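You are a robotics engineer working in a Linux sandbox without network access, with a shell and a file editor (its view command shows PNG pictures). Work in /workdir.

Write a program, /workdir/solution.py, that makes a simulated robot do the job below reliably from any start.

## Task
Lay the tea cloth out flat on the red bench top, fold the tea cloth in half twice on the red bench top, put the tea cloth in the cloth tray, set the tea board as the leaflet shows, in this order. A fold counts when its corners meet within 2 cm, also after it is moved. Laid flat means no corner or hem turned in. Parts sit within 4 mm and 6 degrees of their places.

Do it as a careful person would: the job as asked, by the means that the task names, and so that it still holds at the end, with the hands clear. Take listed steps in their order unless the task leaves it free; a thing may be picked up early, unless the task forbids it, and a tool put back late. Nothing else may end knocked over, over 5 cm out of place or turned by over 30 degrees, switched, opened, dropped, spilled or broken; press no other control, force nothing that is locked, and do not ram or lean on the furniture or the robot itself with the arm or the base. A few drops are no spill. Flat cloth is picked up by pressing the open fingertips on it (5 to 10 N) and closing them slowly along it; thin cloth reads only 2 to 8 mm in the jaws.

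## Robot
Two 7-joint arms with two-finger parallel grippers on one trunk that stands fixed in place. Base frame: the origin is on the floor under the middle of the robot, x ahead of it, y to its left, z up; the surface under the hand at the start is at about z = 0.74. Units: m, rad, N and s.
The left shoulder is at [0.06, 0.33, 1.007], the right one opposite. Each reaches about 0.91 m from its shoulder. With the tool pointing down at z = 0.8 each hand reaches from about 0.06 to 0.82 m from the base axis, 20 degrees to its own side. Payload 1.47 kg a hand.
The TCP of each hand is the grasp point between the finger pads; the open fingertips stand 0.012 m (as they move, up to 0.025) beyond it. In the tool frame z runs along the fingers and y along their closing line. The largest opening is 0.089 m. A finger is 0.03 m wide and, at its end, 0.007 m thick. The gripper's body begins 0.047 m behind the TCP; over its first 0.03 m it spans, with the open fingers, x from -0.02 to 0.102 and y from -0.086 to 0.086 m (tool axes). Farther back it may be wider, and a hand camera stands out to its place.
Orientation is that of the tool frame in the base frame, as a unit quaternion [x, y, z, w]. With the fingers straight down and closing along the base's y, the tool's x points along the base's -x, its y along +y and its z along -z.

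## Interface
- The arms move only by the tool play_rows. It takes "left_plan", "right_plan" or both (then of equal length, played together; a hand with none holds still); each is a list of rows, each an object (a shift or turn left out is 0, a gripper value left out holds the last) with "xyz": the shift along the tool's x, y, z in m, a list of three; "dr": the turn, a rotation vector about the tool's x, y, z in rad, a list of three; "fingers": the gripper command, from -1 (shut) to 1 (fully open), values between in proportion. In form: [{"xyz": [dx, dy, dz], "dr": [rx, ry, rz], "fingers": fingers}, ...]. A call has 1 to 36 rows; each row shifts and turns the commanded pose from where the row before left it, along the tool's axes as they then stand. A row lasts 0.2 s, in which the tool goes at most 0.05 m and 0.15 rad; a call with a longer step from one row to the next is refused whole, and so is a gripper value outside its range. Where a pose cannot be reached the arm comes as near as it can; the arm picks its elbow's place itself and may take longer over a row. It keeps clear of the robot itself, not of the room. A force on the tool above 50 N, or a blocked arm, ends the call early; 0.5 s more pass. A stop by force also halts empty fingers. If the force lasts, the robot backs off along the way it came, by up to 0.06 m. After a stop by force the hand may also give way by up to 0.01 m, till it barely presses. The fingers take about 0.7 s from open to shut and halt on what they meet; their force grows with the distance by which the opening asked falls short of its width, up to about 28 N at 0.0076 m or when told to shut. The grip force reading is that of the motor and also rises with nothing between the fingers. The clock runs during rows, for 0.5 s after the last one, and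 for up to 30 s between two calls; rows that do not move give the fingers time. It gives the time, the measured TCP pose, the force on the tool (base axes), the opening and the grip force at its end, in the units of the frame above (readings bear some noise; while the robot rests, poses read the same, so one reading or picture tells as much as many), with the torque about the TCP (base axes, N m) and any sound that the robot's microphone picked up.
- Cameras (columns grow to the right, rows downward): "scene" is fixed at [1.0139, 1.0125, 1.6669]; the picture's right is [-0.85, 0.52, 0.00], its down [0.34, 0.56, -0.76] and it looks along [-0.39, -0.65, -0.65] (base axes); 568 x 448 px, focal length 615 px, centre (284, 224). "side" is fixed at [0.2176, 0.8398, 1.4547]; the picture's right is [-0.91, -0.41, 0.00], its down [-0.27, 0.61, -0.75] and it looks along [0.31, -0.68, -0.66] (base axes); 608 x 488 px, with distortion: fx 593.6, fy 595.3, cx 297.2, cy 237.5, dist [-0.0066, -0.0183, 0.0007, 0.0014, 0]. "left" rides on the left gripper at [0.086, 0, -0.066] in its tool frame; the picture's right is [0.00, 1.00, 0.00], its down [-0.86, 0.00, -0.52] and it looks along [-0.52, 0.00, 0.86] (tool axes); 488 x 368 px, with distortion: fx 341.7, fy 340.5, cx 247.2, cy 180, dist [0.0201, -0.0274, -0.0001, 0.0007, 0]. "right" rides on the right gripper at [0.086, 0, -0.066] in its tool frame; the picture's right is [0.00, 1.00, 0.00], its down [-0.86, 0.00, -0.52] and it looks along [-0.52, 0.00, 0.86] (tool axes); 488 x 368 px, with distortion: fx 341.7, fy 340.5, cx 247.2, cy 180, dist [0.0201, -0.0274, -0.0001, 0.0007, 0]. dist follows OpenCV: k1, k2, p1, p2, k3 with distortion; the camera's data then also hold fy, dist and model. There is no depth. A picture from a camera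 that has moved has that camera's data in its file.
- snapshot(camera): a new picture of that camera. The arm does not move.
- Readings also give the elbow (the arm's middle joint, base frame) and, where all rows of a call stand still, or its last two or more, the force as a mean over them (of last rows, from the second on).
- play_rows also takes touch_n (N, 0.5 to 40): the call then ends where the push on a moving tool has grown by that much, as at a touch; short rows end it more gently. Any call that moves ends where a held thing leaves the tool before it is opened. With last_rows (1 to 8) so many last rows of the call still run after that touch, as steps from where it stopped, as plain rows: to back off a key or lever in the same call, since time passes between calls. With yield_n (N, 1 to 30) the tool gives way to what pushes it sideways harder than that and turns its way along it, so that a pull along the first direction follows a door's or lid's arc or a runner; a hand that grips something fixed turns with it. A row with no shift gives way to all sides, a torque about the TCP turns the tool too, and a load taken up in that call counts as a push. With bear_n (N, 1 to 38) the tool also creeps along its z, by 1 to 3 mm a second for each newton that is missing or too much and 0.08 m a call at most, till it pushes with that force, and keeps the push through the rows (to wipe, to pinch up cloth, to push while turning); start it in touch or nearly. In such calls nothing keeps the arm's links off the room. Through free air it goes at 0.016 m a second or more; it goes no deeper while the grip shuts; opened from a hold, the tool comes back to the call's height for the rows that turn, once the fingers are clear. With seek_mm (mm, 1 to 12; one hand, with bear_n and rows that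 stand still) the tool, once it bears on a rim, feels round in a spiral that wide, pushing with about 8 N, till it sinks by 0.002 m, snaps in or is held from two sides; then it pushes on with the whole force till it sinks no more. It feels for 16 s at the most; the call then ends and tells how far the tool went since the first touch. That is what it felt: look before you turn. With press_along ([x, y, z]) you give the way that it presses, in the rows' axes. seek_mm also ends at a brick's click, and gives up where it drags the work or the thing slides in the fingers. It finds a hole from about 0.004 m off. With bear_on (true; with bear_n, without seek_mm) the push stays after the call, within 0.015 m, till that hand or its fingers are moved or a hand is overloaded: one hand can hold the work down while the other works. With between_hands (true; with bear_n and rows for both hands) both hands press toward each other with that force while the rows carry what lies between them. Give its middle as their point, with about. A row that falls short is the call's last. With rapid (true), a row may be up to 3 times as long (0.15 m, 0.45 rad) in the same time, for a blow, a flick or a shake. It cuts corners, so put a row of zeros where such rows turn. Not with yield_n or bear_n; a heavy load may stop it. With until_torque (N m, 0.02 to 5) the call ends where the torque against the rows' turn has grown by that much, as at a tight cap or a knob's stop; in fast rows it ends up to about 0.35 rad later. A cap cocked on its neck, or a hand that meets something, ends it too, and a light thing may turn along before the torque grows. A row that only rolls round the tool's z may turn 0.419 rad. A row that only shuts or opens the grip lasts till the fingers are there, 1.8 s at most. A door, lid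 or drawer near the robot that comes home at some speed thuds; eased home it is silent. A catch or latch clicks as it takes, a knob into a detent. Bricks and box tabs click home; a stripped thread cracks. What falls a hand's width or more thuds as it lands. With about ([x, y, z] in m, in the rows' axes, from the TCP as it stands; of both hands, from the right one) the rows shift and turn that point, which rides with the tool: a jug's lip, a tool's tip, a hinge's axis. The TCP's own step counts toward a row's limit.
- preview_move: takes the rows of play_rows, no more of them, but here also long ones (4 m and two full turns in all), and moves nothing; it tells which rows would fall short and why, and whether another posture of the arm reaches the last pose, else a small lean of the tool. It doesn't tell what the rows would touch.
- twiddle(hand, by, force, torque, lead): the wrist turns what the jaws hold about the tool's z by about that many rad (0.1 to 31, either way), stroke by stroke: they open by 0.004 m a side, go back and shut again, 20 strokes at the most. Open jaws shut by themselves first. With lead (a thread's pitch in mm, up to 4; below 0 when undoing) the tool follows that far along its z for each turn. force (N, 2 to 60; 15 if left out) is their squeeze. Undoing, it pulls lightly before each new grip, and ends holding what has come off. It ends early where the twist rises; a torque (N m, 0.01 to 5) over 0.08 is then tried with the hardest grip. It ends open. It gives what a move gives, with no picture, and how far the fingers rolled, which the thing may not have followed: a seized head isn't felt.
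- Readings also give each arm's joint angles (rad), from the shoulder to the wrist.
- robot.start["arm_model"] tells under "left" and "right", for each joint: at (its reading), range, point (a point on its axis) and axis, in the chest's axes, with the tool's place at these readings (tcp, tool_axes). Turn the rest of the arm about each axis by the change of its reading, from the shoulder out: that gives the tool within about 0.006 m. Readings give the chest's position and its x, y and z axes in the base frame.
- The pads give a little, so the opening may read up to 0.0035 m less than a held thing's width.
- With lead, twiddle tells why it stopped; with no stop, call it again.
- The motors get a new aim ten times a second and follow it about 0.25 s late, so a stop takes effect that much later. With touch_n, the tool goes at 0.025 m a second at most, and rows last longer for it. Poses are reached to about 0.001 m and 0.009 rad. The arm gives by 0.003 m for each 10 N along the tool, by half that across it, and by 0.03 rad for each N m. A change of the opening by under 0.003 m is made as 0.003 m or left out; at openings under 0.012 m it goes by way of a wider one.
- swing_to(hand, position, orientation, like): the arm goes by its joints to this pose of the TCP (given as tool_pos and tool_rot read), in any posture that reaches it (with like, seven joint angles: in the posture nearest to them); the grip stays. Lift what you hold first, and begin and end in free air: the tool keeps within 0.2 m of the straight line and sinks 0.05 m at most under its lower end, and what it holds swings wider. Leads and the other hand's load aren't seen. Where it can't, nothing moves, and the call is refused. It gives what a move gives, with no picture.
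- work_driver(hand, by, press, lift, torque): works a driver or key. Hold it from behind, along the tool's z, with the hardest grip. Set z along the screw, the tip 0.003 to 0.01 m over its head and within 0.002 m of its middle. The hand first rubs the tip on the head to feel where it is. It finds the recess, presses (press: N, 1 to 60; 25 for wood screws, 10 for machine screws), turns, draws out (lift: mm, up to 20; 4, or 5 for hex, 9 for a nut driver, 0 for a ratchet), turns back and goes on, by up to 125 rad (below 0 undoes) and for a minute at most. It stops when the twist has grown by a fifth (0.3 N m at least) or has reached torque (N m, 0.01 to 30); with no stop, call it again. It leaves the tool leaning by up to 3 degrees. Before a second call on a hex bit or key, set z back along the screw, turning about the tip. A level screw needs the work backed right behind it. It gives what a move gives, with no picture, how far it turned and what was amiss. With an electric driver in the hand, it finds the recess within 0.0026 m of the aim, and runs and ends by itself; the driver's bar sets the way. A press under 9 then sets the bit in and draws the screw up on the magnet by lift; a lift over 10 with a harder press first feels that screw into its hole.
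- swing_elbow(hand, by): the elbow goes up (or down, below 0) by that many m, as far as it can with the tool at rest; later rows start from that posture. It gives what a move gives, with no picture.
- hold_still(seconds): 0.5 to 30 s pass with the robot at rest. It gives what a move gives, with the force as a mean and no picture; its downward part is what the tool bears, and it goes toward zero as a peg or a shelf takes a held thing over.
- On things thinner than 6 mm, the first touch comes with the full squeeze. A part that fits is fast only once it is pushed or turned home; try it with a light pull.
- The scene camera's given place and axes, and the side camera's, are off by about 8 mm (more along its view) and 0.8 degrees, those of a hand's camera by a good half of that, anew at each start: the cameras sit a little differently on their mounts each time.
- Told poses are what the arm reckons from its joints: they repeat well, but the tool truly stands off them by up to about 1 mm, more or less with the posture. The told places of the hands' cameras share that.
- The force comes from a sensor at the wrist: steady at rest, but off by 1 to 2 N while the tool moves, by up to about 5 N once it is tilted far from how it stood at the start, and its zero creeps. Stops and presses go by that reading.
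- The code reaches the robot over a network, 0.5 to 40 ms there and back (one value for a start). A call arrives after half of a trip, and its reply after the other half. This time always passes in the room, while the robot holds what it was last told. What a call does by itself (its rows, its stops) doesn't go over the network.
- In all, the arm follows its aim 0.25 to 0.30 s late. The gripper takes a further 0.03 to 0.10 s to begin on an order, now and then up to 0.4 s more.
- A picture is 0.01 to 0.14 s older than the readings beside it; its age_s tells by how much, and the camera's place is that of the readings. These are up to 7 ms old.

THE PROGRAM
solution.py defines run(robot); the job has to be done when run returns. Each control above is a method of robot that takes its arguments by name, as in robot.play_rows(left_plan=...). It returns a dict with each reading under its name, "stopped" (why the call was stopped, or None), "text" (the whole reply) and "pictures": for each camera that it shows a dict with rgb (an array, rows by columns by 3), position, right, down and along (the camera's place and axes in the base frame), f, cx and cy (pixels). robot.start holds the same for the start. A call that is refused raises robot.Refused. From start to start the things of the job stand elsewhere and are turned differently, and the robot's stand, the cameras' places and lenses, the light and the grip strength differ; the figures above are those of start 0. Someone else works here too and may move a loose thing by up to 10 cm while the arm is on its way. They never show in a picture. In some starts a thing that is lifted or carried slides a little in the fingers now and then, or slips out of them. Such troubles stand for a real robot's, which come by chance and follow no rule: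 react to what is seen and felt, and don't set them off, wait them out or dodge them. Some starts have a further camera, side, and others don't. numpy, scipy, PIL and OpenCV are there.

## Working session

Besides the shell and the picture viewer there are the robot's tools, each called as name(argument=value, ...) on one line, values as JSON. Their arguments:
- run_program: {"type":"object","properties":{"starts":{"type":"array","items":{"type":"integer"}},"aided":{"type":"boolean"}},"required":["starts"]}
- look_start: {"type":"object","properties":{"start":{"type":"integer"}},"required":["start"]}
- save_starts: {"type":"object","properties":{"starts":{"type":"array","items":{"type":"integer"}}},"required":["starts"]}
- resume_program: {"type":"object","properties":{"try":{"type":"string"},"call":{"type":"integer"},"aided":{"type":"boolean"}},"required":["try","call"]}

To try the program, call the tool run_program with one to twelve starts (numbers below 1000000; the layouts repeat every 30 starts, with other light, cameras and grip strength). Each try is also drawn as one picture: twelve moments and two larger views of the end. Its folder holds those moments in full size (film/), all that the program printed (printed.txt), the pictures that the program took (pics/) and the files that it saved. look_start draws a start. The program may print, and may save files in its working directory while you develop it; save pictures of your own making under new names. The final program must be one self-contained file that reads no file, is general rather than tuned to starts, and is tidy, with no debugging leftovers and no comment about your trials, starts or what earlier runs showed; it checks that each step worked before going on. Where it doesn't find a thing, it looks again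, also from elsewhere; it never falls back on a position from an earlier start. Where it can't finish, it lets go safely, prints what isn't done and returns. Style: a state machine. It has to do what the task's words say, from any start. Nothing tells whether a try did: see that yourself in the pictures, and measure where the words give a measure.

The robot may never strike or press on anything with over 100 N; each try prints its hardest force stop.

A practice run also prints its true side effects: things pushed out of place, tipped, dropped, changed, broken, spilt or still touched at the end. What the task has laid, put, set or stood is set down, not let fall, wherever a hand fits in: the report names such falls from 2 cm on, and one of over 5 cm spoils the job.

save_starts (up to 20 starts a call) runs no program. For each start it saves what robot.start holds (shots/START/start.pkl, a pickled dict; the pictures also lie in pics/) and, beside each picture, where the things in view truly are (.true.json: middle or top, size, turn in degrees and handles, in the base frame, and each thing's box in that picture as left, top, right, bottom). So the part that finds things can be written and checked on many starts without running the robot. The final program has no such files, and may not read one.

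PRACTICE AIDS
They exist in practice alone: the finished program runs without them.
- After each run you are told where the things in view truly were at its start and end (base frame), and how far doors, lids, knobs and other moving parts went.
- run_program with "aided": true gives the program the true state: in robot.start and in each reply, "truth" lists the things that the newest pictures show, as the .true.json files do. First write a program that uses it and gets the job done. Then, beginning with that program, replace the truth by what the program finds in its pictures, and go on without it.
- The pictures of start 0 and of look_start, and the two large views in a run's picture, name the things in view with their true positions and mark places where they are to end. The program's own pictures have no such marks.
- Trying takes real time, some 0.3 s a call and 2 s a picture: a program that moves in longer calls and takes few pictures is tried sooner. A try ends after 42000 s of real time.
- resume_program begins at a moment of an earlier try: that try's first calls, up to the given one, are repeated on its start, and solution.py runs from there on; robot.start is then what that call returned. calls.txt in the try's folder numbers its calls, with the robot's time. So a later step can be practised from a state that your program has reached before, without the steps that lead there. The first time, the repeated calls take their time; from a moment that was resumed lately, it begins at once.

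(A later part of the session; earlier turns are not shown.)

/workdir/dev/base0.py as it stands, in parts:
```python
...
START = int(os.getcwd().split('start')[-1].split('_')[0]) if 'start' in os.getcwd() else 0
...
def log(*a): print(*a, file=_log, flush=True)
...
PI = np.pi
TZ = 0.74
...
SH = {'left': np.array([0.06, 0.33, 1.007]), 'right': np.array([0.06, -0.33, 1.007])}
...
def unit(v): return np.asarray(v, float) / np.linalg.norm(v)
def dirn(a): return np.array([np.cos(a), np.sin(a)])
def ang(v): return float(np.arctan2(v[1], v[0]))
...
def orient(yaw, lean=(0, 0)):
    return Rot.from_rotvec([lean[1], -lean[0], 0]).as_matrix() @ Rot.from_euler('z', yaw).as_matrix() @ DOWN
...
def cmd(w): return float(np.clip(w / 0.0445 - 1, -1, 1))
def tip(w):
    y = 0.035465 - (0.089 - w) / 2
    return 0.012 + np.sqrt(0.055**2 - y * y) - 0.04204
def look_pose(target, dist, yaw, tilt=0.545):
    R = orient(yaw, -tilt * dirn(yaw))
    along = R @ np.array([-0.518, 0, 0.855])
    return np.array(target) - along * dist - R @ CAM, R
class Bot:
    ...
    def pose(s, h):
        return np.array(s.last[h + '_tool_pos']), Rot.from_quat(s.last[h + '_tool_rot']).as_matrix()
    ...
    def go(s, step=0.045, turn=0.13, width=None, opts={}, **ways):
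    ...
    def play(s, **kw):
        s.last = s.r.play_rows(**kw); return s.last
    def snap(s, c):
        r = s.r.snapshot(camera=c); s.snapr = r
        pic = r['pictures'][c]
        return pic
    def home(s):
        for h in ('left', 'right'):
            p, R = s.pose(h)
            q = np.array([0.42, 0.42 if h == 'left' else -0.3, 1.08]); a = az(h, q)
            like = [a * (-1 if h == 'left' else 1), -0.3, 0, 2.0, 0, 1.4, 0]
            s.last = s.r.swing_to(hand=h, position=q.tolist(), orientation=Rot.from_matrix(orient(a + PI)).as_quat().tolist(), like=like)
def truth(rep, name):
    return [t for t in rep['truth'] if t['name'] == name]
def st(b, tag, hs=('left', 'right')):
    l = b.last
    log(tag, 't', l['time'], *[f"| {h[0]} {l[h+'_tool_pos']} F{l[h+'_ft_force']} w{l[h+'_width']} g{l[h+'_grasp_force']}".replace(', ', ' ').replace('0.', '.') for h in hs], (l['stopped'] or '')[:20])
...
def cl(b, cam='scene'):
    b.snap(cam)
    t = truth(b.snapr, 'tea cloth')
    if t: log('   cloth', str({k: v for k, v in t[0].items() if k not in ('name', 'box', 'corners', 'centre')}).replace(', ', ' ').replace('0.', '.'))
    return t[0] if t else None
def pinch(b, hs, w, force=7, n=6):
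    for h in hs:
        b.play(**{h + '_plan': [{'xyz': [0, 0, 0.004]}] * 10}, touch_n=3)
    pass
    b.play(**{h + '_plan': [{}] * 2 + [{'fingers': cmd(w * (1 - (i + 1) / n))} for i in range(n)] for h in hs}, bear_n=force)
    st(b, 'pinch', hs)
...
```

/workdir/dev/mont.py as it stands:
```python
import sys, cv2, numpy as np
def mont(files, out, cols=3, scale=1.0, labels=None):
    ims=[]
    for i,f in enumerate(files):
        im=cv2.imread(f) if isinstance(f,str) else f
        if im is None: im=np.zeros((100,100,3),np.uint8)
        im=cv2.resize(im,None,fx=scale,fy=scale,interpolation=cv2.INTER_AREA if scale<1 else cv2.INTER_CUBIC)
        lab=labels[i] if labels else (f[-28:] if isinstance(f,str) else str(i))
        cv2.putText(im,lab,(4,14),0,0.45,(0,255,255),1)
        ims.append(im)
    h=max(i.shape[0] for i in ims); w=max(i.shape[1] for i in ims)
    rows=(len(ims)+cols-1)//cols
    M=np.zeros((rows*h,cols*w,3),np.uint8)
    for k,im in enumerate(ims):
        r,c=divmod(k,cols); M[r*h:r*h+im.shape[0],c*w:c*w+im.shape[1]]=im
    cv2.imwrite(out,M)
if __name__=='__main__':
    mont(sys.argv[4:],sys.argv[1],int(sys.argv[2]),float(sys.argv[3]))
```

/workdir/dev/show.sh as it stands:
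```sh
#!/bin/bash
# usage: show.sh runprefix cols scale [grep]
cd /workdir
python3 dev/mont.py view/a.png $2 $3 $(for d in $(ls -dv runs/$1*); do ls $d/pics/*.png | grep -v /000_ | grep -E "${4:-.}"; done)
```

```bash
cd /workdir; for d in runs/008*; do echo $d; grep -v joints $d/log.txt | cut -c1-230; done; dev/show.sh 008 4 0.8
```

```text
runs/008_start14
(array([0.4497, 0.2207, 0.9489]), array([[ 1.   ,  0.002, -0.008],
       [ 0.002, -1.   ,  0.006],
       [-0.008, -0.006, -1.   ]]))
(array([0.4502, 0.2201, 0.95  ]), array([[ 0.    ,  1.    ,  0.    ],
       [ 1.    ,  0.    ,  0.0028],
       [ 0.0028,  0.    , -1.    ]]))
pinch t 27.6 | l [.6147 .0653 .7697] F[-.2 .1 8.2] w.0085 g17.6 
up t 30.0 | l [.6182 .1974 .826] F[.2 -.3 -.1] w.0039 g4.3 | r [.4212 -.3001 1.0001] F[.2 -.5 -.2] w.0888 g.1 
   cloth {'top_z': .812 'own_corners': [[.494 .149 .744] [.548 .067 .744] [.628 .056 .75] [.664 .187 .743]] 'lies_open': .23}
pinch t 42.0 | r [.6484 .0776 .7665] F[-.5 .6 7.2] w.0012 g.4 
up t 45.6 | l [.6 .1598 1.0806] F[.2 .2 .0] w.0039 g4.5 | r [.602 -.0613 1.0748] F[1.1 .0 .1] w.0007 g.1 
spread 0.12 t 46.6 | l [.5997 .1704 1.079] F[.2 .1 .1] w.0039 g4.9 | r [.6003 -.0698 1.0799] F[.7 -.3 .0] w.0007 g.0 
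spread 0.13 t 47.5 | l [.6002 .18 1.0803] F[-.2 -.1 .1] w.0039 g4.5 | r [.6 -.0796 1.0808] F[.4 .0 .0] w.0007 g.0 
spread 0.135 t 48.2 | l [.5996 .1846 1.0805] F[-.3 .0 -.2] w.0039 g4.3 | r [.5999 -.0853 1.0791] F[.4 -.2 .0] w.0007 g.0 
   cloth {'top_z': 1.066 'own_corners': [[.555 .207 .831] [.566 .195 .781] [.586 .138 .868] [.638 .19 .985]] 'lies_open': .13}
laid t 53.2 | l [.4116 .1836 .7704] F[-.3 .2 4.3] w.0021 g28.2 | r [.4116 -.0844 .7695] F[.6 -.2 .0] w.0007 g.1 
   cloth {'top_z': .805 'own_corners': [[.502 .212 .741] [.628 .174 .742] [.57 .14 .757] [.451 .222 .77]] 'lies_open': .24}
   cloth {'top_z': .797 'own_corners': [[.502 .212 .741] [.627 .174 .742] [.569 .136 .757] [.47 .245 .766]] 'lies_open': .26}
```

View /workdir/view/a.png

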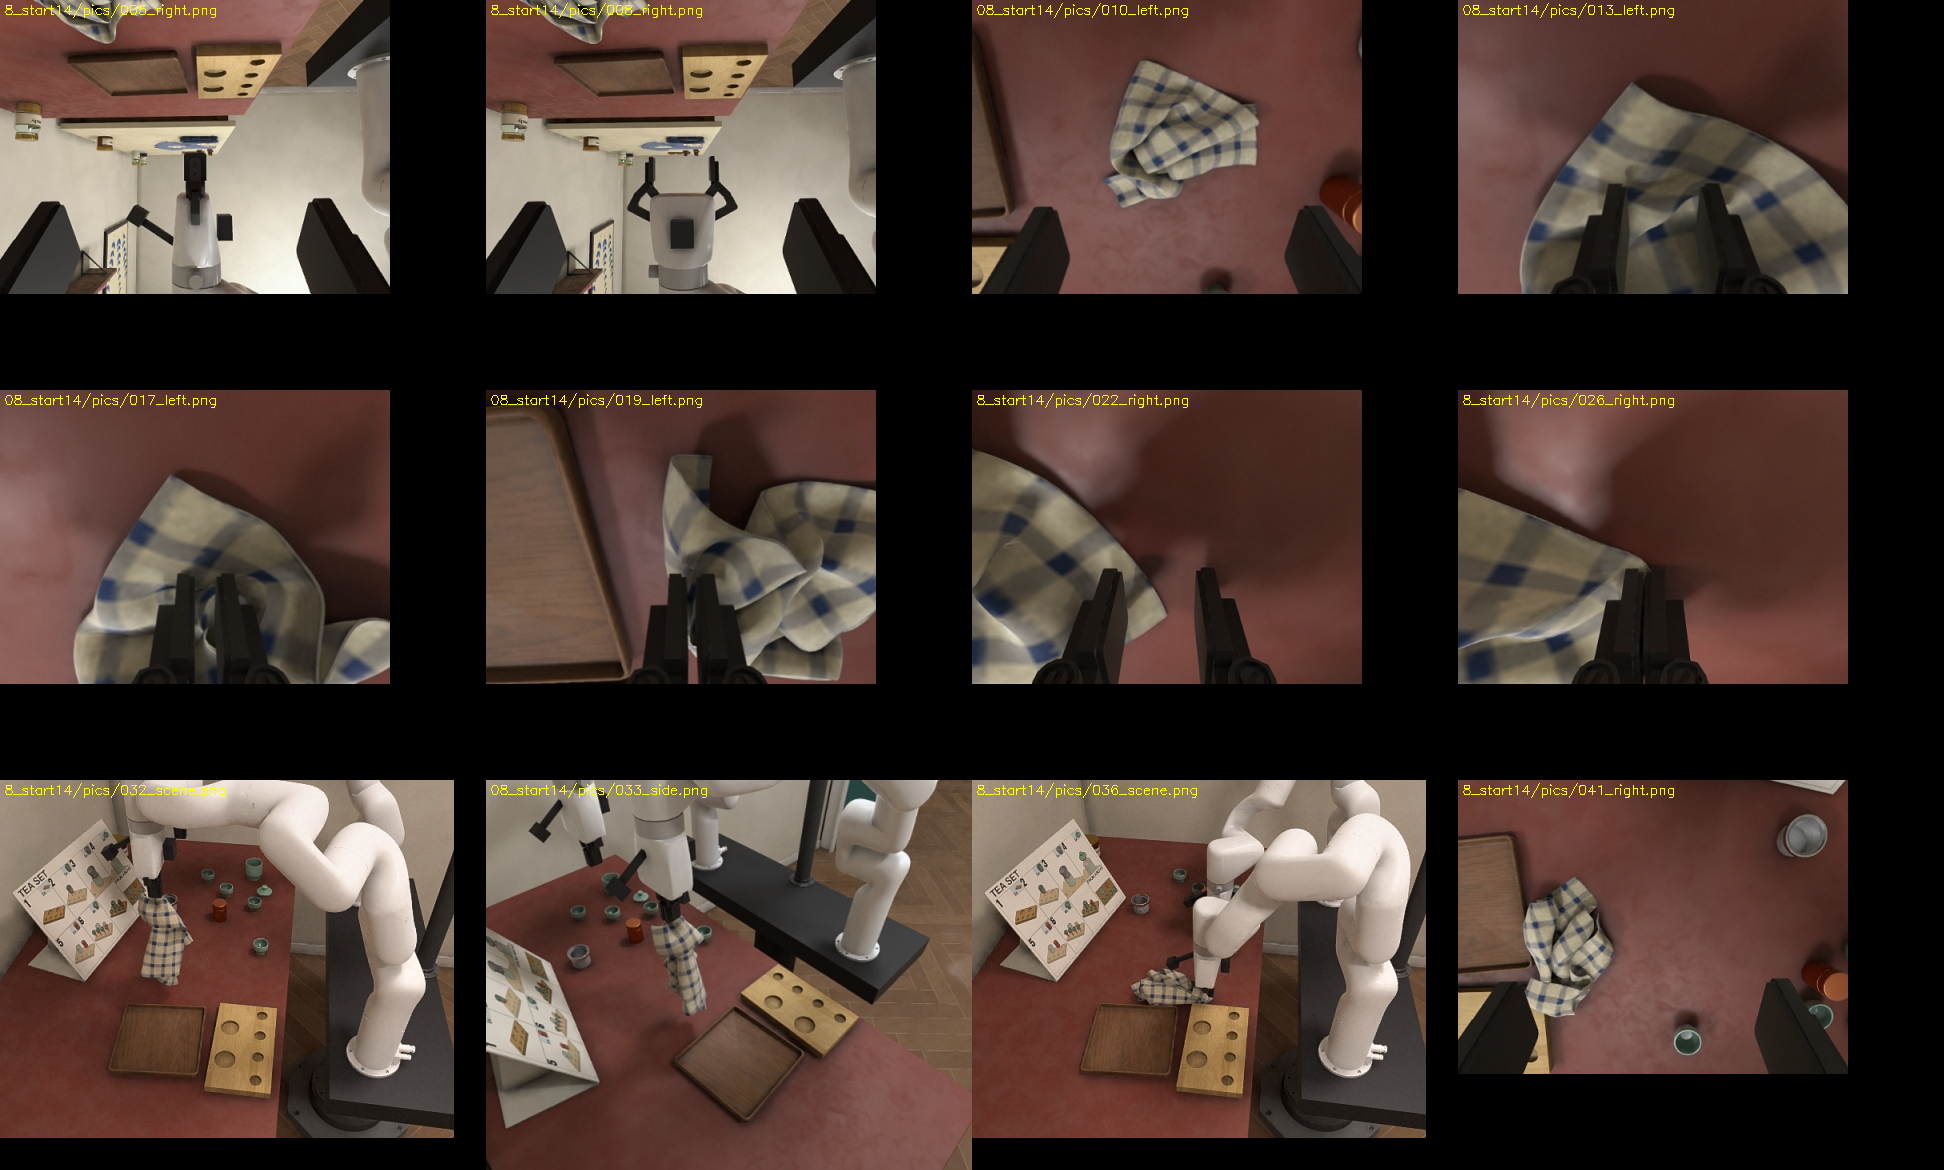

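```bash
cd /workdir
python3 - <<'E'
s=open('/workdir/dev/base0.py').read()
s=s[:s.index('def pinch(')]
s+='''
def grip(b, hs, w, n=1):
    b.play(**{h + '_plan': [{'fingers': cmd(w)}] + [{}] * (n - 1) for h in hs})
def pinch(b, hs, w, force=7):
    for h in hs:
        b.play(**{h + '_plan': [{'xyz': [0, 0, 0.004]}] * 10}, touch_n=3)
    steps = [v for v in np.arange(w - 0.006, 0.0125, -0.006)] + [0]
    b.play(**{h + '_plan': [{}] * 2 + [{'fingers': cmd(v)} for v in steps] for h in hs}, bear_n=force)
    st(b, 'pinch', hs)
def work_centre(T):
    pts = []
    for t in T:
        if t['name'] in ('tea cloth', 'red bench top', 'tray'): continue
        a = np.radians(t['yaw']); u, v = dirn(a), dirn(a + PI / 2)
        for i in np.linspace(-.5, .5, 9):
            for j in np.linspace(-.5, .5, 9):
                pts.append(np.array(t['centre'][:2]) + u * i * t['size'][0] + v * j * t['size'][1])
    pts = np.array(pts); x0 = truth({'truth': T}, 'red bench top')[0]['top'][0] - 0.395
    best = max((min(np.abs(pts - [x, y]).max(1).min(), x - x0 + 0.02) - 0.05 * abs(y) - 0.03 * x, x, y) for x in np.arange(0.38, 0.585, 0.01) for y in np.arange(-0.1, 0.16, 0.01))
    log('work', best)
    return np.array(best[1:])
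def take(b, h, p, yaw, w=0.03, other={}):
    R = orient(yaw)
    b.go(**{h: [([*p, 0.87], R), ([*p, TZ + tip(w) + 0.012], R)]}, width=w)
    pinch(b, [h], w)
    b.go(**{h: (b.pose(h)[0] + [0, 0, 0.025], None)}, step=0.0125); grip(b, [h], 0); st(b, 'held', [h])
def stretch(b, most, n=1.5):
    l, r = b.pose('left')[0], b.pose('right')[0]; m = (l + r) / 2; u = unit(l - r)
    b.go(left=(m + u * most / 2, None), right=(m - u * most / 2, None), step=0.005, opts=dict(touch_n=n))
    d = np.linalg.norm(b.pose('left')[0] - b.pose('right')[0]); st(b, 'stretch %.3f' % d)
    return d
'''
open('/workdir/dev/base0.py','w').write(s)
E
cat > dev/e5.py <<'E'
def run(robot):
    b = Bot(robot); V = START // 30
    t = truth(robot.start, 'tea cloth')[0]; c = np.array(t['centre'])
    b.home(); b.snap('scene')
    wx, wy = work_centre(robot.start['truth'])
    P = c[:2] + 0.045 * dirn(V * 2.1 + START)
    take(b, 'left', P, PI)
    RL = orient(PI + 0.8)
    b.go(left=[([*P, 1.0], None), ([wx - 0.13, wy - 0.13, 1.15], RL)]); cl(b)
    b.go(left=[([wx - 0.13, wy - 0.13, 1.09], RL), ([wx + 0.08, wy + 0.08, 0.84], RL), ([wx + 0.12, wy + 0.13, 0.81], RL)], step=0.03)
    b.go(right=look_pose([wx - 0.05, wy - 0.07, TZ], 0.3, PI / 4, 0.15))
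    C = np.array(cl(b, 'right')['own_corners']); l = b.pose('left')[0]
    k = np.argmax(np.linalg.norm(C - l, axis=1)); d = unit(l[:2] - C[k, :2]); L = np.linalg.norm(C[k] - l + [0, 0, 0.024])
    log('first', k, L)
    take(b, 'right', C[k, :2] + d * 0.028, ang(d)); b.snap('right')
    half = L / 2 - 0.035
    b.go(left=([wx + 0.13, wy + half, 1.09], orient(1.5 * PI)), right=([wx + 0.13, wy - half, 1.09], orient(PI / 2)), step=0.03)
    half = stretch(b, L + 0.05) / 2 - 0.003; cl(b)
    path = [(wx + 0.13, 1.04, half), (wx - 0.08, 0.83, half), (wx - 0.15, 0.80, half), (wx - 0.15, 0.785, min(half, 0.14))]
    b.go(right=[([x, wy - e, z], None) for x, z, e in path], left=[([x, wy + e, z], None) for x, z, e in path], step=0.03)
    grip(b, ['left'], 0.04)
    b.go(left=[(b.pose('left')[0] + [0, 0, 0.08], None), look_pose([wx, wy, TZ], 0.4, 1.3 * PI, 0.15)])
    C = np.array(cl(b, 'left')['own_corners']); r = b.pose('right')[0]
    k2 = np.argmax(C[:, 0]); d = unit(np.array([wx - 0.15, wy]) - C[k2, :2]); log('second', k2)
    take(b, 'left', C[k2, :2] + d * 0.028, ang(d)); b.snap('left')
    b.go(left=([wx + 0.13, wy + 0.105, 1.09], orient(1.25 * PI)), right=([wx + 0.13, wy - 0.105, 1.09], orient(0.75 * PI)), step=0.03)
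    half = stretch(b, 0.30) / 2 - 0.003; cl(b)
    path = [(wx + 0.16, 1.05), (wx - 0.08, 0.80), (wx - 0.14, 0.772)]
    b.go(right=[([x, wy - half, z], None) for x, z in path], left=[([x, wy + half, z], None) for x, z in path], step=0.03); st(b, 'laid')
    grip(b, ['left', 'right'], 0.03)
    b.go(**{h: (b.pose(h)[0] + [0, 0, 0.08], None) for h in SH}, step=0.02)
    b.go(right=look_pose([wx - 0.02, wy, TZ], 0.45, PI, 0.4), left=([0.4, 0.4, 1.0], None), width=0.089); cl(b, 'right')
E
cat dev/base0.py dev/e5.py > solution.py
```

```text
(no output)
```

run_program(starts=[14,24,54,28], aided=true)

```text
start 14: the program ran to its end; ended at 75 s after 40 calls; force stops 0; side effects: none; picture: runs/009_start14/film.png
truly, at the start (base frame, m): tea cloth middle [0.569, 0.057, 0.759], its own corners [[0.524, 0.139, 0.746], [0.523, 0.045, 0.741], [0.541, -0.043, 0.741], [0.64, 0.071, 0.742]], 22% lying open; red bench top top [0.675, 0.08, 0.74], turned -90.0 degrees; tray top [0.577, 0.357, 0.745], turned -85.0 degrees; tea board middle [0.371, 0.356, 0.751], turned -89.0 degrees; brewing pot middle [0.425, -0.395, 0.771], turned 86.0 degrees; leaf caddy middle [0.507, -0.144, 0.772], turned 62.0 degrees; tasting cup middle [0.363, -0.001, 0.759], turned 176.0 degrees; tasting cup middle [0.504, -0.27, 0.759], turned -63.0 degrees; tasting cup middle [0.403, -0.206, 0.759], turned -165.0 degrees; tasting cup middle [0.58, -0.346, 0.759], turned -46.0 degrees; tea strainer middle [0.677, -0.164, 0.762], turned 114.0 degrees; pot lid middle [0.378, -0.302, 0.755], turned 66.0 degrees; cloth tray middle [0.577, 0.357, 0.749], turned -85.0 degrees
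truly, at the end (base frame, m): tea cloth middle [0.709, 0.195, 0.76], its own corners [[0.631, 0.107, 0.741], [0.673, 0.112, 0.741], [0.705, 0.23, 0.742], [0.675, 0.225, 0.752]], 22% lying open; red bench top top [0.675, 0.08, 0.74], turned -90.0 degrees; tray top [0.577, 0.357, 0.745], turned -85.0 degrees; tea board middle [0.371, 0.356, 0.751], turned -89.0 degrees; brewing pot middle [0.425, -0.395, 0.771], turned 86.0 degrees; leaf caddy middle [0.507, -0.144, 0.772], turned 62.0 degrees; tasting cup middle [0.363, -0.001, 0.759], turned 176.0 degrees; tasting cup middle [0.504, -0.27, 0.759], turned -63.0 degrees; tasting cup middle [0.403, -0.206, 0.759], turned -165.0 degrees; tasting cup middle [0.58, -0.346, 0.759], turned -46.0 degrees; tea strainer middle [0.677, -0.164, 0.762], turned 114.0 degrees; pot lid middle [0.378, -0.302, 0.755], turned 66.0 degrees; cloth tray middle [0.577, 0.357, 0.749], turned -85.0 degrees; leaflet middle [0.883, -0.037, 0.873], turned -102.0 degrees

start 24: the program ran to its end; ended at 65 s after 40 calls; force stops 0; side effects: none; picture: runs/009_start24/film.png
truly, at the start (base frame, m): tea cloth middle [0.564, 0.074, 0.756], its own corners [[0.572, 0.166, 0.745], [0.509, 0.107, 0.742], [0.489, 0.039, 0.751], [0.618, 0.04, 0.741]], 25% lying open; red bench top top [0.675, 0.08, 0.74], turned -90.0 degrees; tray top [0.604, 0.427, 0.745], turned -98.0 degrees; tea board middle [0.38, 0.402, 0.751], turned -89.0 degrees; brewing pot middle [0.358, -0.353, 0.771], turned -105.0 degrees; leaf caddy middle [0.76, -0.22, 0.772], turned 23.0 degrees; tasting cup middle [0.332, 0.196, 0.759], turned 97.0 degrees; tasting cup middle [0.605, -0.215, 0.759], turned 14.0 degrees; tasting cup middle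 [0.357, 0.045, 0.759], turned -95.0 degrees; tasting cup middle [0.635, -0.443, 0.759], turned -17.0 degrees; tea strainer middle [0.478, -0.196, 0.762], turned -110.0 degrees; pot lid middle [0.369, -0.26, 0.755], turned 165.0 degrees; cloth tray middle [0.604, 0.427, 0.749], turned -98.0 degrees
truly, at the end (base frame, m): tea cloth middle [0.712, 0.176, 0.764], its own corners [[0.694, 0.189, 0.741], [0.701, 0.107, 0.741], [0.685, 0.108, 0.742], [0.756, 0.187, 0.741]], 20% lying open; red bench top top [0.675, 0.08, 0.74], turned -90.0 degrees; tray top [0.604, 0.427, 0.745], turned -98.0 degrees; tea board middle [0.38, 0.402, 0.751], turned -89.0 degrees; brewing pot middle [0.358, -0.353, 0.771], turned -105.0 degrees; leaf caddy middle [0.76, -0.22, 0.772], turned 23.0 degrees; tasting cup middle [0.332, 0.196, 0.759], turned 97.0 degrees; tasting cup middle [0.605, -0.215, 0.759], turned 14.0 degrees; tasting cup middle [0.357, 0.045, 0.759], turned -95.0 degrees; tasting cup middle [0.635, -0.443, 0.759], turned -17.0 degrees; tea strainer middle [0.478, -0.196, 0.762], turned -110.0 degrees; pot lid middle [0.369, -0.26, 0.755], turned 165.0 degrees; cloth tray middle [0.604, 0.427, 0.749], turned -98.0 degrees; leaflet middle [0.876, 0.063, 0.873], turned -81.0 degrees

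start 54: the program ran to its end; ended at 79 s after 42 calls; force stops 0; side effects: none; picture: runs/009_start54/film.png
truly, at the start (base frame, m): tea cloth middle [0.564, 0.074, 0.756], its own corners [[0.572, 0.166, 0.745], [0.509, 0.107, 0.742], [0.489, 0.039, 0.751], [0.618, 0.04, 0.741]], 25% lying open; red bench top top [0.675, 0.08, 0.74], turned -90.0 degrees; tray top [0.604, 0.427, 0.745], turned -98.0 degrees; tea board middle [0.38, 0.402, 0.751], turned -89.0 degrees; brewing pot middle [0.358, -0.353, 0.771], turned -105.0 degrees; leaf caddy middle [0.76, -0.22, 0.772], turned 23.0 degrees; tasting cup middle [0.332, 0.196, 0.759], turned 97.0 degrees; tasting cup middle [0.605, -0.215, 0.759], turned 14.0 degrees; tasting cup middle [0.357, 0.045, 0.759], turned -95.0 degrees; tasting cup middle [0.635, -0.443, 0.759], turned -17.0 degrees; tea strainer middle [0.478, -0.196, 0.762], turned -110.0 degrees; pot lid middle [0.369, -0.26, 0.755], turned 165.0 degrees; cloth tray middle [0.604, 0.427, 0.749], turned -98.0 degrees
truly, at the end (base frame, m): tea cloth middle [0.682, -0.068, 0.761], its own corners [[0.775, -0.077, 0.741], [0.6, -0.059, 0.741], [0.633, -0.022, 0.743], [0.642, -0.046, 0.743]], 21% lying open; red bench top top [0.675, 0.08, 0.74], turned -90.0 degrees; tray top [0.604, 0.427, 0.745], turned -98.0 degrees; tea board middle [0.38, 0.402, 0.751], turned -89.0 degrees; brewing pot middle [0.358, -0.353, 0.771], turned -105.0 degrees; leaf caddy middle [0.76, -0.22, 0.772], turned 23.0 degrees; tasting cup middle [0.332, 0.196, 0.759], turned 97.0 degrees; tasting cup middle [0.605, -0.215, 0.759], turned 14.0 degrees; tasting cup middle [0.357, 0.045, 0.759], turned -95.0 degrees; tasting cup middle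 [0.635, -0.443, 0.759], turned -17.0 degrees; tea strainer middle [0.478, -0.196, 0.762], turned -110.0 degrees; pot lid middle [0.369, -0.26, 0.755], turned 165.0 degrees; cloth tray middle [0.604, 0.427, 0.749], turned -98.0 degrees; leaflet middle [0.875, 0.063, 0.873], turned -81.0 degrees

start 28: the program ran to its end; ended at 60 s after 40 calls; force stops 0; side effects: none; picture: runs/009_start28/film.png
truly, at the start (base frame, m): tea cloth middle [0.562, 0.1, 0.757], its own corners [[0.577, 0.195, 0.743], [0.512, 0.129, 0.741], [0.49, 0.04, 0.741], [0.669, 0.096, 0.741]], 25% lying open; red bench top top [0.675, 0.08, 0.74], turned -90.0 degrees; tray top [0.703, 0.423, 0.745], turned -68.0 degrees; tea board middle [0.369, 0.37, 0.751], turned -89.0 degrees; brewing pot middle [0.55, -0.251, 0.771], turned 57.0 degrees; leaf caddy middle [0.358, 0.108, 0.772], turned 148.0 degrees; tasting cup middle [0.349, -0.052, 0.759], turned 163.0 degrees; tasting cup middle [0.37, -0.362, 0.759], turned 101.0 degrees; tasting cup middle [0.463, -0.113, 0.759], turned -127.0 degrees; tasting cup middle [0.65, -0.141, 0.759], turned -133.0 degrees; tea strainer middle [0.453, -0.296, 0.762], turned -172.0 degrees; pot lid middle [0.394, -0.203, 0.755], turned -98.0 degrees; leaflet middle [0.86, -0.015, 0.873], turned -102.0 degrees
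truly, at the end (base frame, m): tea cloth middle [0.7, 0.142, 0.756], its own corners [[0.632, -0.017, 0.753], [0.719, 0.068, 0.741], [0.773, 0.166, 0.746], [0.674, 0.213, 0.742]], 30% lying open; red bench top top [0.675, 0.08, 0.74], turned -90.0 degrees; tray top [0.703, 0.423, 0.745], turned -68.0 degrees; tea board middle [0.369, 0.37, 0.751], turned -89.0 degrees; brewing pot middle [0.55, -0.251, 0.771], turned 57.0 degrees; leaf caddy middle [0.358, 0.108, 0.772], turned 148.0 degrees; tasting cup middle [0.349, -0.052, 0.759], turned 163.0 degrees; tasting cup middle [0.37, -0.362, 0.759], turned 101.0 degrees; tasting cup middle [0.463, -0.113, 0.759], turned -127.0 degrees; tasting cup middle [0.65, -0.141, 0.759], turned -133.0 degrees; tea strainer middle [0.453, -0.296, 0.762], turned -172.0 degrees; pot lid middle [0.394, -0.203, 0.755], turned -98.0 degrees; cloth tray middle [0.703, 0.423, 0.749], turned -68.0 degrees; leaflet middle [0.86, -0.015, 0.873], turned -102.0 degrees
```

```bash
cd /workdir; for d in runs/009*; do echo $d; grep -v joints $d/log.txt | cut -c1-200; done; dev/show.sh 009 9 0.39 | grep -v xx
```

```text
runs/009_start14
work (np.float64(0.15056492944847424), np.float64(0.5700000000000002), np.float64(0.059999999999999915))
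pinch t 23.9 | l [.5773 .1 .7689] F[.1 -.7 6.3] w.0064 g3.7 
held t 26.1 | l [.5761 .1023 .7898] F[.3 -.1 .1] w.0039 g27.9 
   cloth {'top_z': 1.139 'own_corners': [[.357 -.118 .97] [.439 -.087 .911] [.485 -.097 .942] [.471 -.006 1.072]] 'lies_open': .13}
   cloth {'top_z': .798 'own_corners': [[.54 .106 .743] [.558 .046 .741] [.666 .069 .745] [.691 .238 .741]] 'lies_open': .29}
first 1 0.19824462161682974
pinch t 47.5 | r [.5778 .0676 .7662] F[-.3 -.4 7.7] w.0 g1.2 
held t 49.2 | r [.5769 .0662 .7852] F[.6 -.1 -.1] w.0 g.0 
  SHORT left 0.09681706729443623
  SHORT right 0.13021165157446543
stretch 0.248 t 54.4 | l [.715 .1986 1.0068] F[.5 .0 -.4] w.0037 g28.1 | r [.6327 -.0311 .9616] F[.3 -.1 -.3] w.0 g.0 
   cloth {'top_z': .996 'own_corners': [[.661 .131 .822] [.707 .143 .753] [.712 .236 .781] [.708 .264 .928]] 'lies_open': .15}
  SHORT right 0.3403328158849872
  SHORT left 0.3761355482353169
  SHORT left 0.10766494145144154
   cloth {'top_z': .823 'own_corners': [[.661 .095 .741] [.68 .111 .741] [.699 .224 .741] [.691 .268 .747]] 'lies_open': .2}
second 2
pinch t 64.3 | l [.6762 .2102 .7713] F[-1.2 .1 7.3] w.0023 g21.5 
held t 65.9 | l [.6755 .2115 .7919] F[.0 .0 .2] w.0021 g22.1 
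  SHORT left 0.2750057817574024
  SHORT right 0.08152079489308237
stretch 0.300 t 68.0 | l [.6774 .1979 .8258] F[.0 .2 .4] w.0021 g21.9 | r [.6724 -.0418 1.0057] F[.6 -.3 -.3] w.0 g.1 
   cloth {'top_z': .819 'own_corners': [[.632 .107 .741] [.673 .111 .741] [.705 .23 .743] [.668 .247 .76]] 'lies_open': .23}
  SHORT right 0.34042034427466217
  SHORT left 0.2671442720884439
laid t 68.9 | l [.6841 .1992 .8541] F[-.4 .2 .5] w.0021 g21.9 | r [.6729 -.0428 1.0064] F[.2 -.1 -.3] w.0 g.0 
  SHORT left 0.05870962442393919
  SHORT right 0.07721100957765019
   cloth {'top_z': .807 'own_corners': [[.631 .107 .741] [.673 .112 .741] [.705 .23 .742] [.675 .225 .752]] 'lies_open': .22}
runs/009_start24
work (np.float64(0.18026248499962502), np.float64(0.5800000000000002), np.float64(0.049999999999999906))
pinch t 14.7 | l [.5845 .0324 .7684] F[.8 -.5 6.8] w.0036 g19.9 
held t 16.6 | l [.5829 .0331 .7889] F[.1 .1 -.1] w.0036 g19.8 
   cloth {'top_z': 1.135 'own_corners': [[.423 -.034 .856] [.472 -.119 .896] [.405 -.131 1.083] [.473 -.085 .983]] 'lies_open': .13}
   cloth {'top_z': .798 'own_corners': [[.513 .101 .743] [.565 .016 .741] [.672 .115 .75] [.677 .09 .741]] 'lies_open': .28}
first 1 0.21874562852774912
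pinch t 34.3 | r [.583 .0405 .7669] F[-.5 .7 5.8] w.0 g16.6 
held t 36.2 | r [.5825 .0389 .7881] F[-.2 -.3 .1] w.0 g16.3 
  SHORT left 0.0964685683076694
  SHORT right 0.12158295343786797
stretch 0.269 t 41.6 | l [.7236 .1982 1.0031] F[-.1 -.1 -.2] w.0036 g19.9 | r [.6464 -.0576 .9747] F[-.2 -.1 .1] w.0 g16.5 
   cloth {'top_z': .989 'own_corners': [[.645 .201 .741] [.76 .165 .745] [.701 .142 .93] [.749 .192 .833]] 'lies_open': .14}
  SHORT right 0.3382902155802001
  SHORT left 0.373603987319973
  SHORT left 0.11248884331360091
   cloth {'top_z': .831 'own_corners': [[.689 .22 .741] [.737 .14 .741] [.69 .122 .75] [.742 .192 .741]] 'lies_open': .17}
second 3
pinch t 51.8 | l [.7188 .179 .7752] F[-.2 -.1 8.2] w.0064 g16.6 
held t 54.1 | l [.7166 .1803 .7934] F[.4 .0 -.1] w.0036 g19.7 
  SHORT left 0.26823526986584006
  SHORT right 0.0846114649441789
stretch 0.301 t 56.7 | l [.7156 .1728 .8272] F[.2 -.2 -.2] w.0036 g19.9 | r [.6817 -.0652 1.0087] F[-.2 -.2 .2] w.0 g16.1 
   cloth {'top_z': .843 'own_corners': [[.689 .203 .742] [.727 .122 .741] [.692 .116 .79] [.748 .187 .744]] 'lies_open': .15}
  SHORT right 0.33971250426188293
  SHORT left 0.29180826380544306
laid t 57.7 | l [.7188 .176 .8554] F[.2 .0 .5] w.0036 g19.8 | r [.6823 -.066 1.008] F[-.2 -.2 .0] w.0 g16.0 
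  SHORT left 0.05950067226510963
  SHORT right 0.07621797688209789
   cloth {'top_z': .821 'own_corners': [[.694 .189 .741] [.701 .107 .741] [.685 .108 .742] [.756 .187 .741]] 'lies_open': .2}
runs/009_start28
work (np.float64(0.14199190329276642), np.float64(0.5600000000000002), np.float64(0.0799999999999999))
pinch t 18.0 | l [.5209 .1093 .7706] F[-.3 -1.2 7.1] w.0032 g12.3 
held t 19.7 | l [.5194 .1118 .7918] F[.0 -.1 .0] w.0029 g11.3 
   cloth {'top_z': 1.15 'own_corners': [[.399 -.062 .946] [.464 -.063 .969] [.416 -.074 1.056] [.494 .017 .965]] 'lies_open': .14}
   cloth {'top_z': .812 'own_corners': [[.577 .112 .741] [.63 .116 .741] [.69 .145 .754] [.623 .155 .741]] 'lies_open': .22}
first 0 0.14983554317984774
pinch t 37.1 | r [.5984 .1325 .7664] F[-1.0 1.0 6.0] w.0032 g27.7 
held t 38.9 | r [.5974 .1305 .7853] F[-.3 -.4 .1] w.0032 g27.7 
  SHORT left 0.181171407221484
  SHORT right 0.20748853174664159
  stopped: stopped in row 1 (left hand): the force on the tool changed by as much as was asked (hand on the other arm); the commanded pose now lies on the row's line, as far along as the tool got
stretch 0.099 t 41.7 | l [.6906 .1938 .9238] F[.4 1.2 .0] w.0029 g11.1 | r [.6463 .108 .8998] F[-1.1 -1.4 -1.0] w.0032 g27.2 stopped in row 1 (le
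   cloth {'top_z': .922 'own_corners': [[.631 .085 .882] [.719 .185 .741] [.71 .166 .825] [.711 .227 .741]] 'lies_open': .16}
  SHORT right 0.30386449821234673
  SHORT left 0.3394666203907093
  SHORT left 0.0753833778390972
   cloth {'top_z': .92 'own_corners': [[.638 .069 .908] [.716 .101 .741] [.763 .166 .757] [.686 .238 .742]] 'lies_open': .18}
second 2
  SHORT left 0.2656545783591305
pinch t 49.1 | l [.6794 .1646 1.0353] F[.2 -.5 .3] w.0296 g.0 
held t 51.2 | l [.6793 .1646 1.0602] F[.2 -.4 .1] w.0 g22.9 
  SHORT left 0.03522740410532687
  SHORT right 0.193704775367052
stretch 0.186 t 53.2 | l [.681 .1756 1.0733] F[.2 -.4 .2] w.0 g23.1 | r [.6516 .0746 .9194] F[.2 -.4 .6] w.0032 g27.3 
   cloth {'top_z': .913 'own_corners': [[.638 .05 .901] [.717 .097 .741] [.763 .165 .755] [.686 .238 .742]] 'lies_open': .19}
  SHORT right 0.30377668430492266
  SHORT left 0.3985349549335991
laid t 54.1 | l [.6831 .1755 1.0713] F[.1 -.4 .3] w.0 g22.6 | r [.6626 .0605 .9406] F[.1 -.3 .0] w.0032 g27.8 
  SHORT left 0.07900006329111385
  SHORT right 0.06090796335455648
   cloth {'top_z': .79 'own_corners': [[.632 -.017 .753] [.719 .068 .741] [.773 .166 .746] [.674 .213 .742]] 'lies_open': .3}
runs/009_start54
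work (np.float64(0.18026248499962502), np.float64(0.5800000000000002), np.float64(0.049999999999999906))
pinch t 14.9 | l [.6061 .0532 .7682] F[.3 .8 7.6] w.0015 g28.1 
held t 16.6 | l [.6036 .0536 .788] F[.1 .6 -.1] w.0015 g27.9 
   cloth {'top_z': 1.137 'own_corners': [[.341 -.099 .903] [.414 -.106 .921] [.434 -.16 1.003] [.475 -.11 .969]] 'lies_open': .15}
   cloth {'top_z': .801 'own_corners': [[.464 .107 .75] [.577 .038 .742] [.673 .052 .761] [.635 .056 .741]] 'lies_open': .31}
first 0 0.24775855182011375
pinch t 47.1 | r [.4902 .1159 .7669] F[.0 -.6 7.1] w.0077 g5.9 
held t 49.3 | r [.4896 .1146 .7878] F[-.2 .1 .1] w.0024 g27.7 
  SHORT left 0.06718834320852754
  SHORT right 0.11420323498851845
  stopped: stopped in row 2 (right hand): the force on the tool changed by as much as was asked; the commanded pose now lies on the row's line, as far along as the tool got
stretch 0.158 t 57.7 | l [.7042 .1468 1.0236] F[-.5 -2.3 -.6] w.0015 g27.7 | r [.6471 .0008 1.0041] F[.8 2.6 .6] w.002 g28.0 stopped in row 2 (ri
   cloth {'top_z': 1.01 'own_corners': [[.666 -.003 .98] [.711 .086 .814] [.735 .091 .872] [.672 .105 .845]] 'lies_open': .13}
  SHORT right 0.31342119158369464
  SHORT left 0.36444876194069664
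  SHORT left 0.08281442628694699
   cloth {'top_z': .994 'own_corners': [[.67 -.006 .981] [.595 .022 .741] [.669 .078 .748] [.615 .038 .761]] 'lies_open': .14}
second 0
  SHORT left 0.21360020557684944
pinch t 65.2 | l [.6808 .0918 .9436] F[-.2 .5 -.2] w.0 g22.9 
held t 66.9 | l [.6804 .0922 .9681] F[.1 1.0 -.4] w.0 g23.0 
  SHORT left 0.11349008767288889
  SHORT right 0.11143518295403856
stretch 0.301 t 72.2 | l [.7105 .1935 .9819] F[-.2 .4 -.4] w.0 g22.7 | r [.6295 -.0939 1.0175] F[.0 .1 .1] w.002 g27.6 
   cloth {'top_z': 1.006 'own_corners': [[.649 -.098 .993] [.578 -.053 .75] [.637 .02 .748] [.599 -.042 .774]] 'lies_open': .12}
  SHORT right 0.35824136445707705
  SHORT left 0.3692450896520398
laid t 73.3 | l [.7223 .1952 1.01] F[.1 .5 .3] w.0 g22.5 | r [.6827 -.0962 1.0355] F[-.6 .3 1.7] w.002 g27.9 
  SHORT left 0.07692353346018388
  SHORT right 0.07980031328259315
   cloth {'top_z': .802 'own_corners': [[.775 -.077 .741] [.6 -.059 .741] [.633 -.022 .743] [.642 -.046 .743]] 'lies_open': .21}
```

View /workdir/view/a.png

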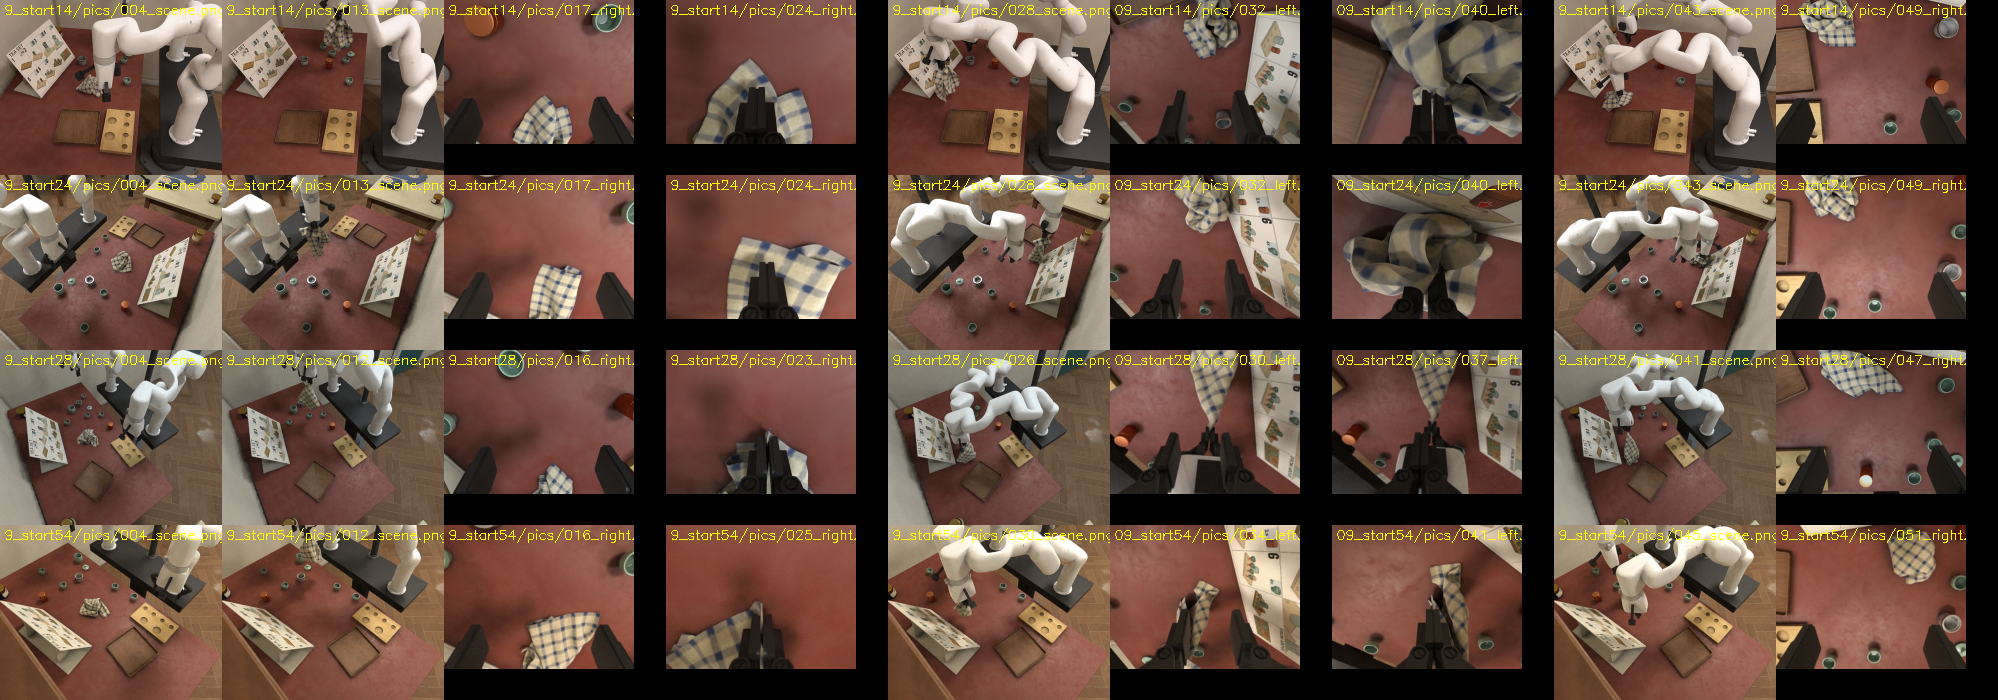

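```bash
cd /workdir; cat runs/009_start24/calls.txt | sed -n 8,16p | tr '\n' ';'
cat > dev/e6.py <<'E'
def run(robot):
    b = Bot(robot)
    l = b.pose('left')[0]
    for w, force, stepw, mode in ((0.03, 10, 0.003, 'bear'), (0.05, 7, 0.006, 'bear'), (0.03, 8, 0.006, 'pos'), (0.04, 8, 0.006, 'pos'), (0.03, 14, 0.006, 'pos')):
        C = np.array(cl(b, 'right')['own_corners'])
        d = unit([0.6, 0.8]); p = C[1, :2] + d * (0.035 if w < 0.045 else 0.045)
        R = orient(ang(d))
        b.go(right=[([*p, 0.82], R), ([*p, TZ + tip(w) + 0.008], R)], width=w)
        b.play(right_plan=[{'xyz': [0, 0, 0.003]}] * 10, touch_n=3); st(b, 'touch %g %g %s' % (w, force, mode), ['right'])
        steps = [v for v in np.arange(w - stepw, 0.0125, -stepw)]
        if mode == 'bear':
            b.play(right_plan=[{}] * 2 + [{'fingers': cmd(v)} for v in steps], bear_n=force, bear_on=True); st(b, ' mid', ['right']); b.snap('right')
            b.play(right_plan=[{'fingers': -1}], bear_n=force)
        else:
            for i in range(3):
                f = b.last['right_ft_force'][2]
                if abs(f - force) < 1: break
                b.play(right_plan=[{'xyz': [0, 0, (force - f) * 0.0003]}]); st(b, ' press', ['right'])
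            b.play(right_plan=[{'fingers': cmd(v), 'xyz': [0, 0, 1e-5]} for v in steps]); st(b, ' mid', ['right']); b.snap('right')
            b.play(right_plan=[{'fingers': -1}])
        st(b, ' shut', ['right'])
        b.go(right=(b.pose('right')[0] + [0, 0, 0.025], None), step=0.0125); st(b, ' up', ['right']); cl(b, 'right')
        b.go(right=([*p, TZ + tip(0) + 0.003], None), step=0.0125)
        grip(b, ['right'], w)
        b.go(right=([*p, 0.84], None), step=0.02)
    b.snap('right')
E
cat dev/base0.py dev/e6.py > solution.py
```

```text
8 16.6 s play_rows;9 19.9 s play_rows;10 20.0 s snapshot;11 24.2 s play_rows;12 28.6 s play_rows;13 28.6 s snapshot;14 30.6 s play_rows;15 32.1 s play_rows;16 34.3 s play_rows;
```

resume_program(try="runs/009_start24", call=12, aided=true)

```text
start 24: the program ran to its end; ended at 88 s after 65 calls; force stops 0; side effects: tc cloth is still touched; picture: runs/010_start24/film.png
truly, at the start (base frame, m): tea cloth middle [0.564, 0.074, 0.756], its own corners [[0.572, 0.166, 0.745], [0.509, 0.107, 0.742], [0.489, 0.039, 0.751], [0.618, 0.04, 0.741]], 25% lying open; red bench top top [0.675, 0.08, 0.74], turned -90.0 degrees; tray top [0.604, 0.427, 0.745], turned -98.0 degrees; tea board middle [0.38, 0.402, 0.751], turned -89.0 degrees; brewing pot middle [0.358, -0.353, 0.771], turned -105.0 degrees; leaf caddy middle [0.76, -0.22, 0.772], turned 23.0 degrees; tasting cup middle [0.332, 0.196, 0.759], turned 97.0 degrees; tasting cup middle [0.605, -0.215, 0.759], turned 14.0 degrees; tasting cup middle [0.357, 0.045, 0.759], turned -95.0 degrees; tasting cup middle [0.635, -0.443, 0.759], turned -17.0 degrees; tea strainer middle [0.478, -0.196, 0.762], turned -110.0 degrees; pot lid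 middle [0.369, -0.26, 0.755], turned 165.0 degrees; cloth tray middle [0.604, 0.427, 0.749], turned -98.0 degrees
truly, at the end (base frame, m): tea cloth middle [0.638, 0.132, 0.756], its own corners [[0.51, 0.118, 0.741], [0.568, 0.011, 0.741], [0.667, 0.118, 0.749], [0.682, 0.092, 0.741]], 29% lying open; red bench top top [0.675, 0.08, 0.74], turned -90.0 degrees; tray top [0.604, 0.427, 0.745], turned -98.0 degrees; tea board middle [0.38, 0.402, 0.751], turned -89.0 degrees; brewing pot middle [0.358, -0.353, 0.771], turned -105.0 degrees; leaf caddy middle [0.76, -0.22, 0.772], turned 23.0 degrees; tasting cup middle [0.332, 0.196, 0.759], turned 97.0 degrees; tasting cup middle [0.605, -0.215, 0.759], turned 14.0 degrees; tasting cup middle [0.357, 0.045, 0.759], turned -95.0 degrees; tasting cup middle [0.635, -0.443, 0.759], turned -17.0 degrees; tea strainer middle [0.478, -0.196, 0.762], turned -110.0 degrees; pot lid middle [0.369, -0.26, 0.755], turned 165.0 degrees; leaflet middle [0.875, 0.063, 0.873], turned -81.0 degrees; cloth tray middle [0.604, 0.427, 0.749], turned -98.0 degrees
```

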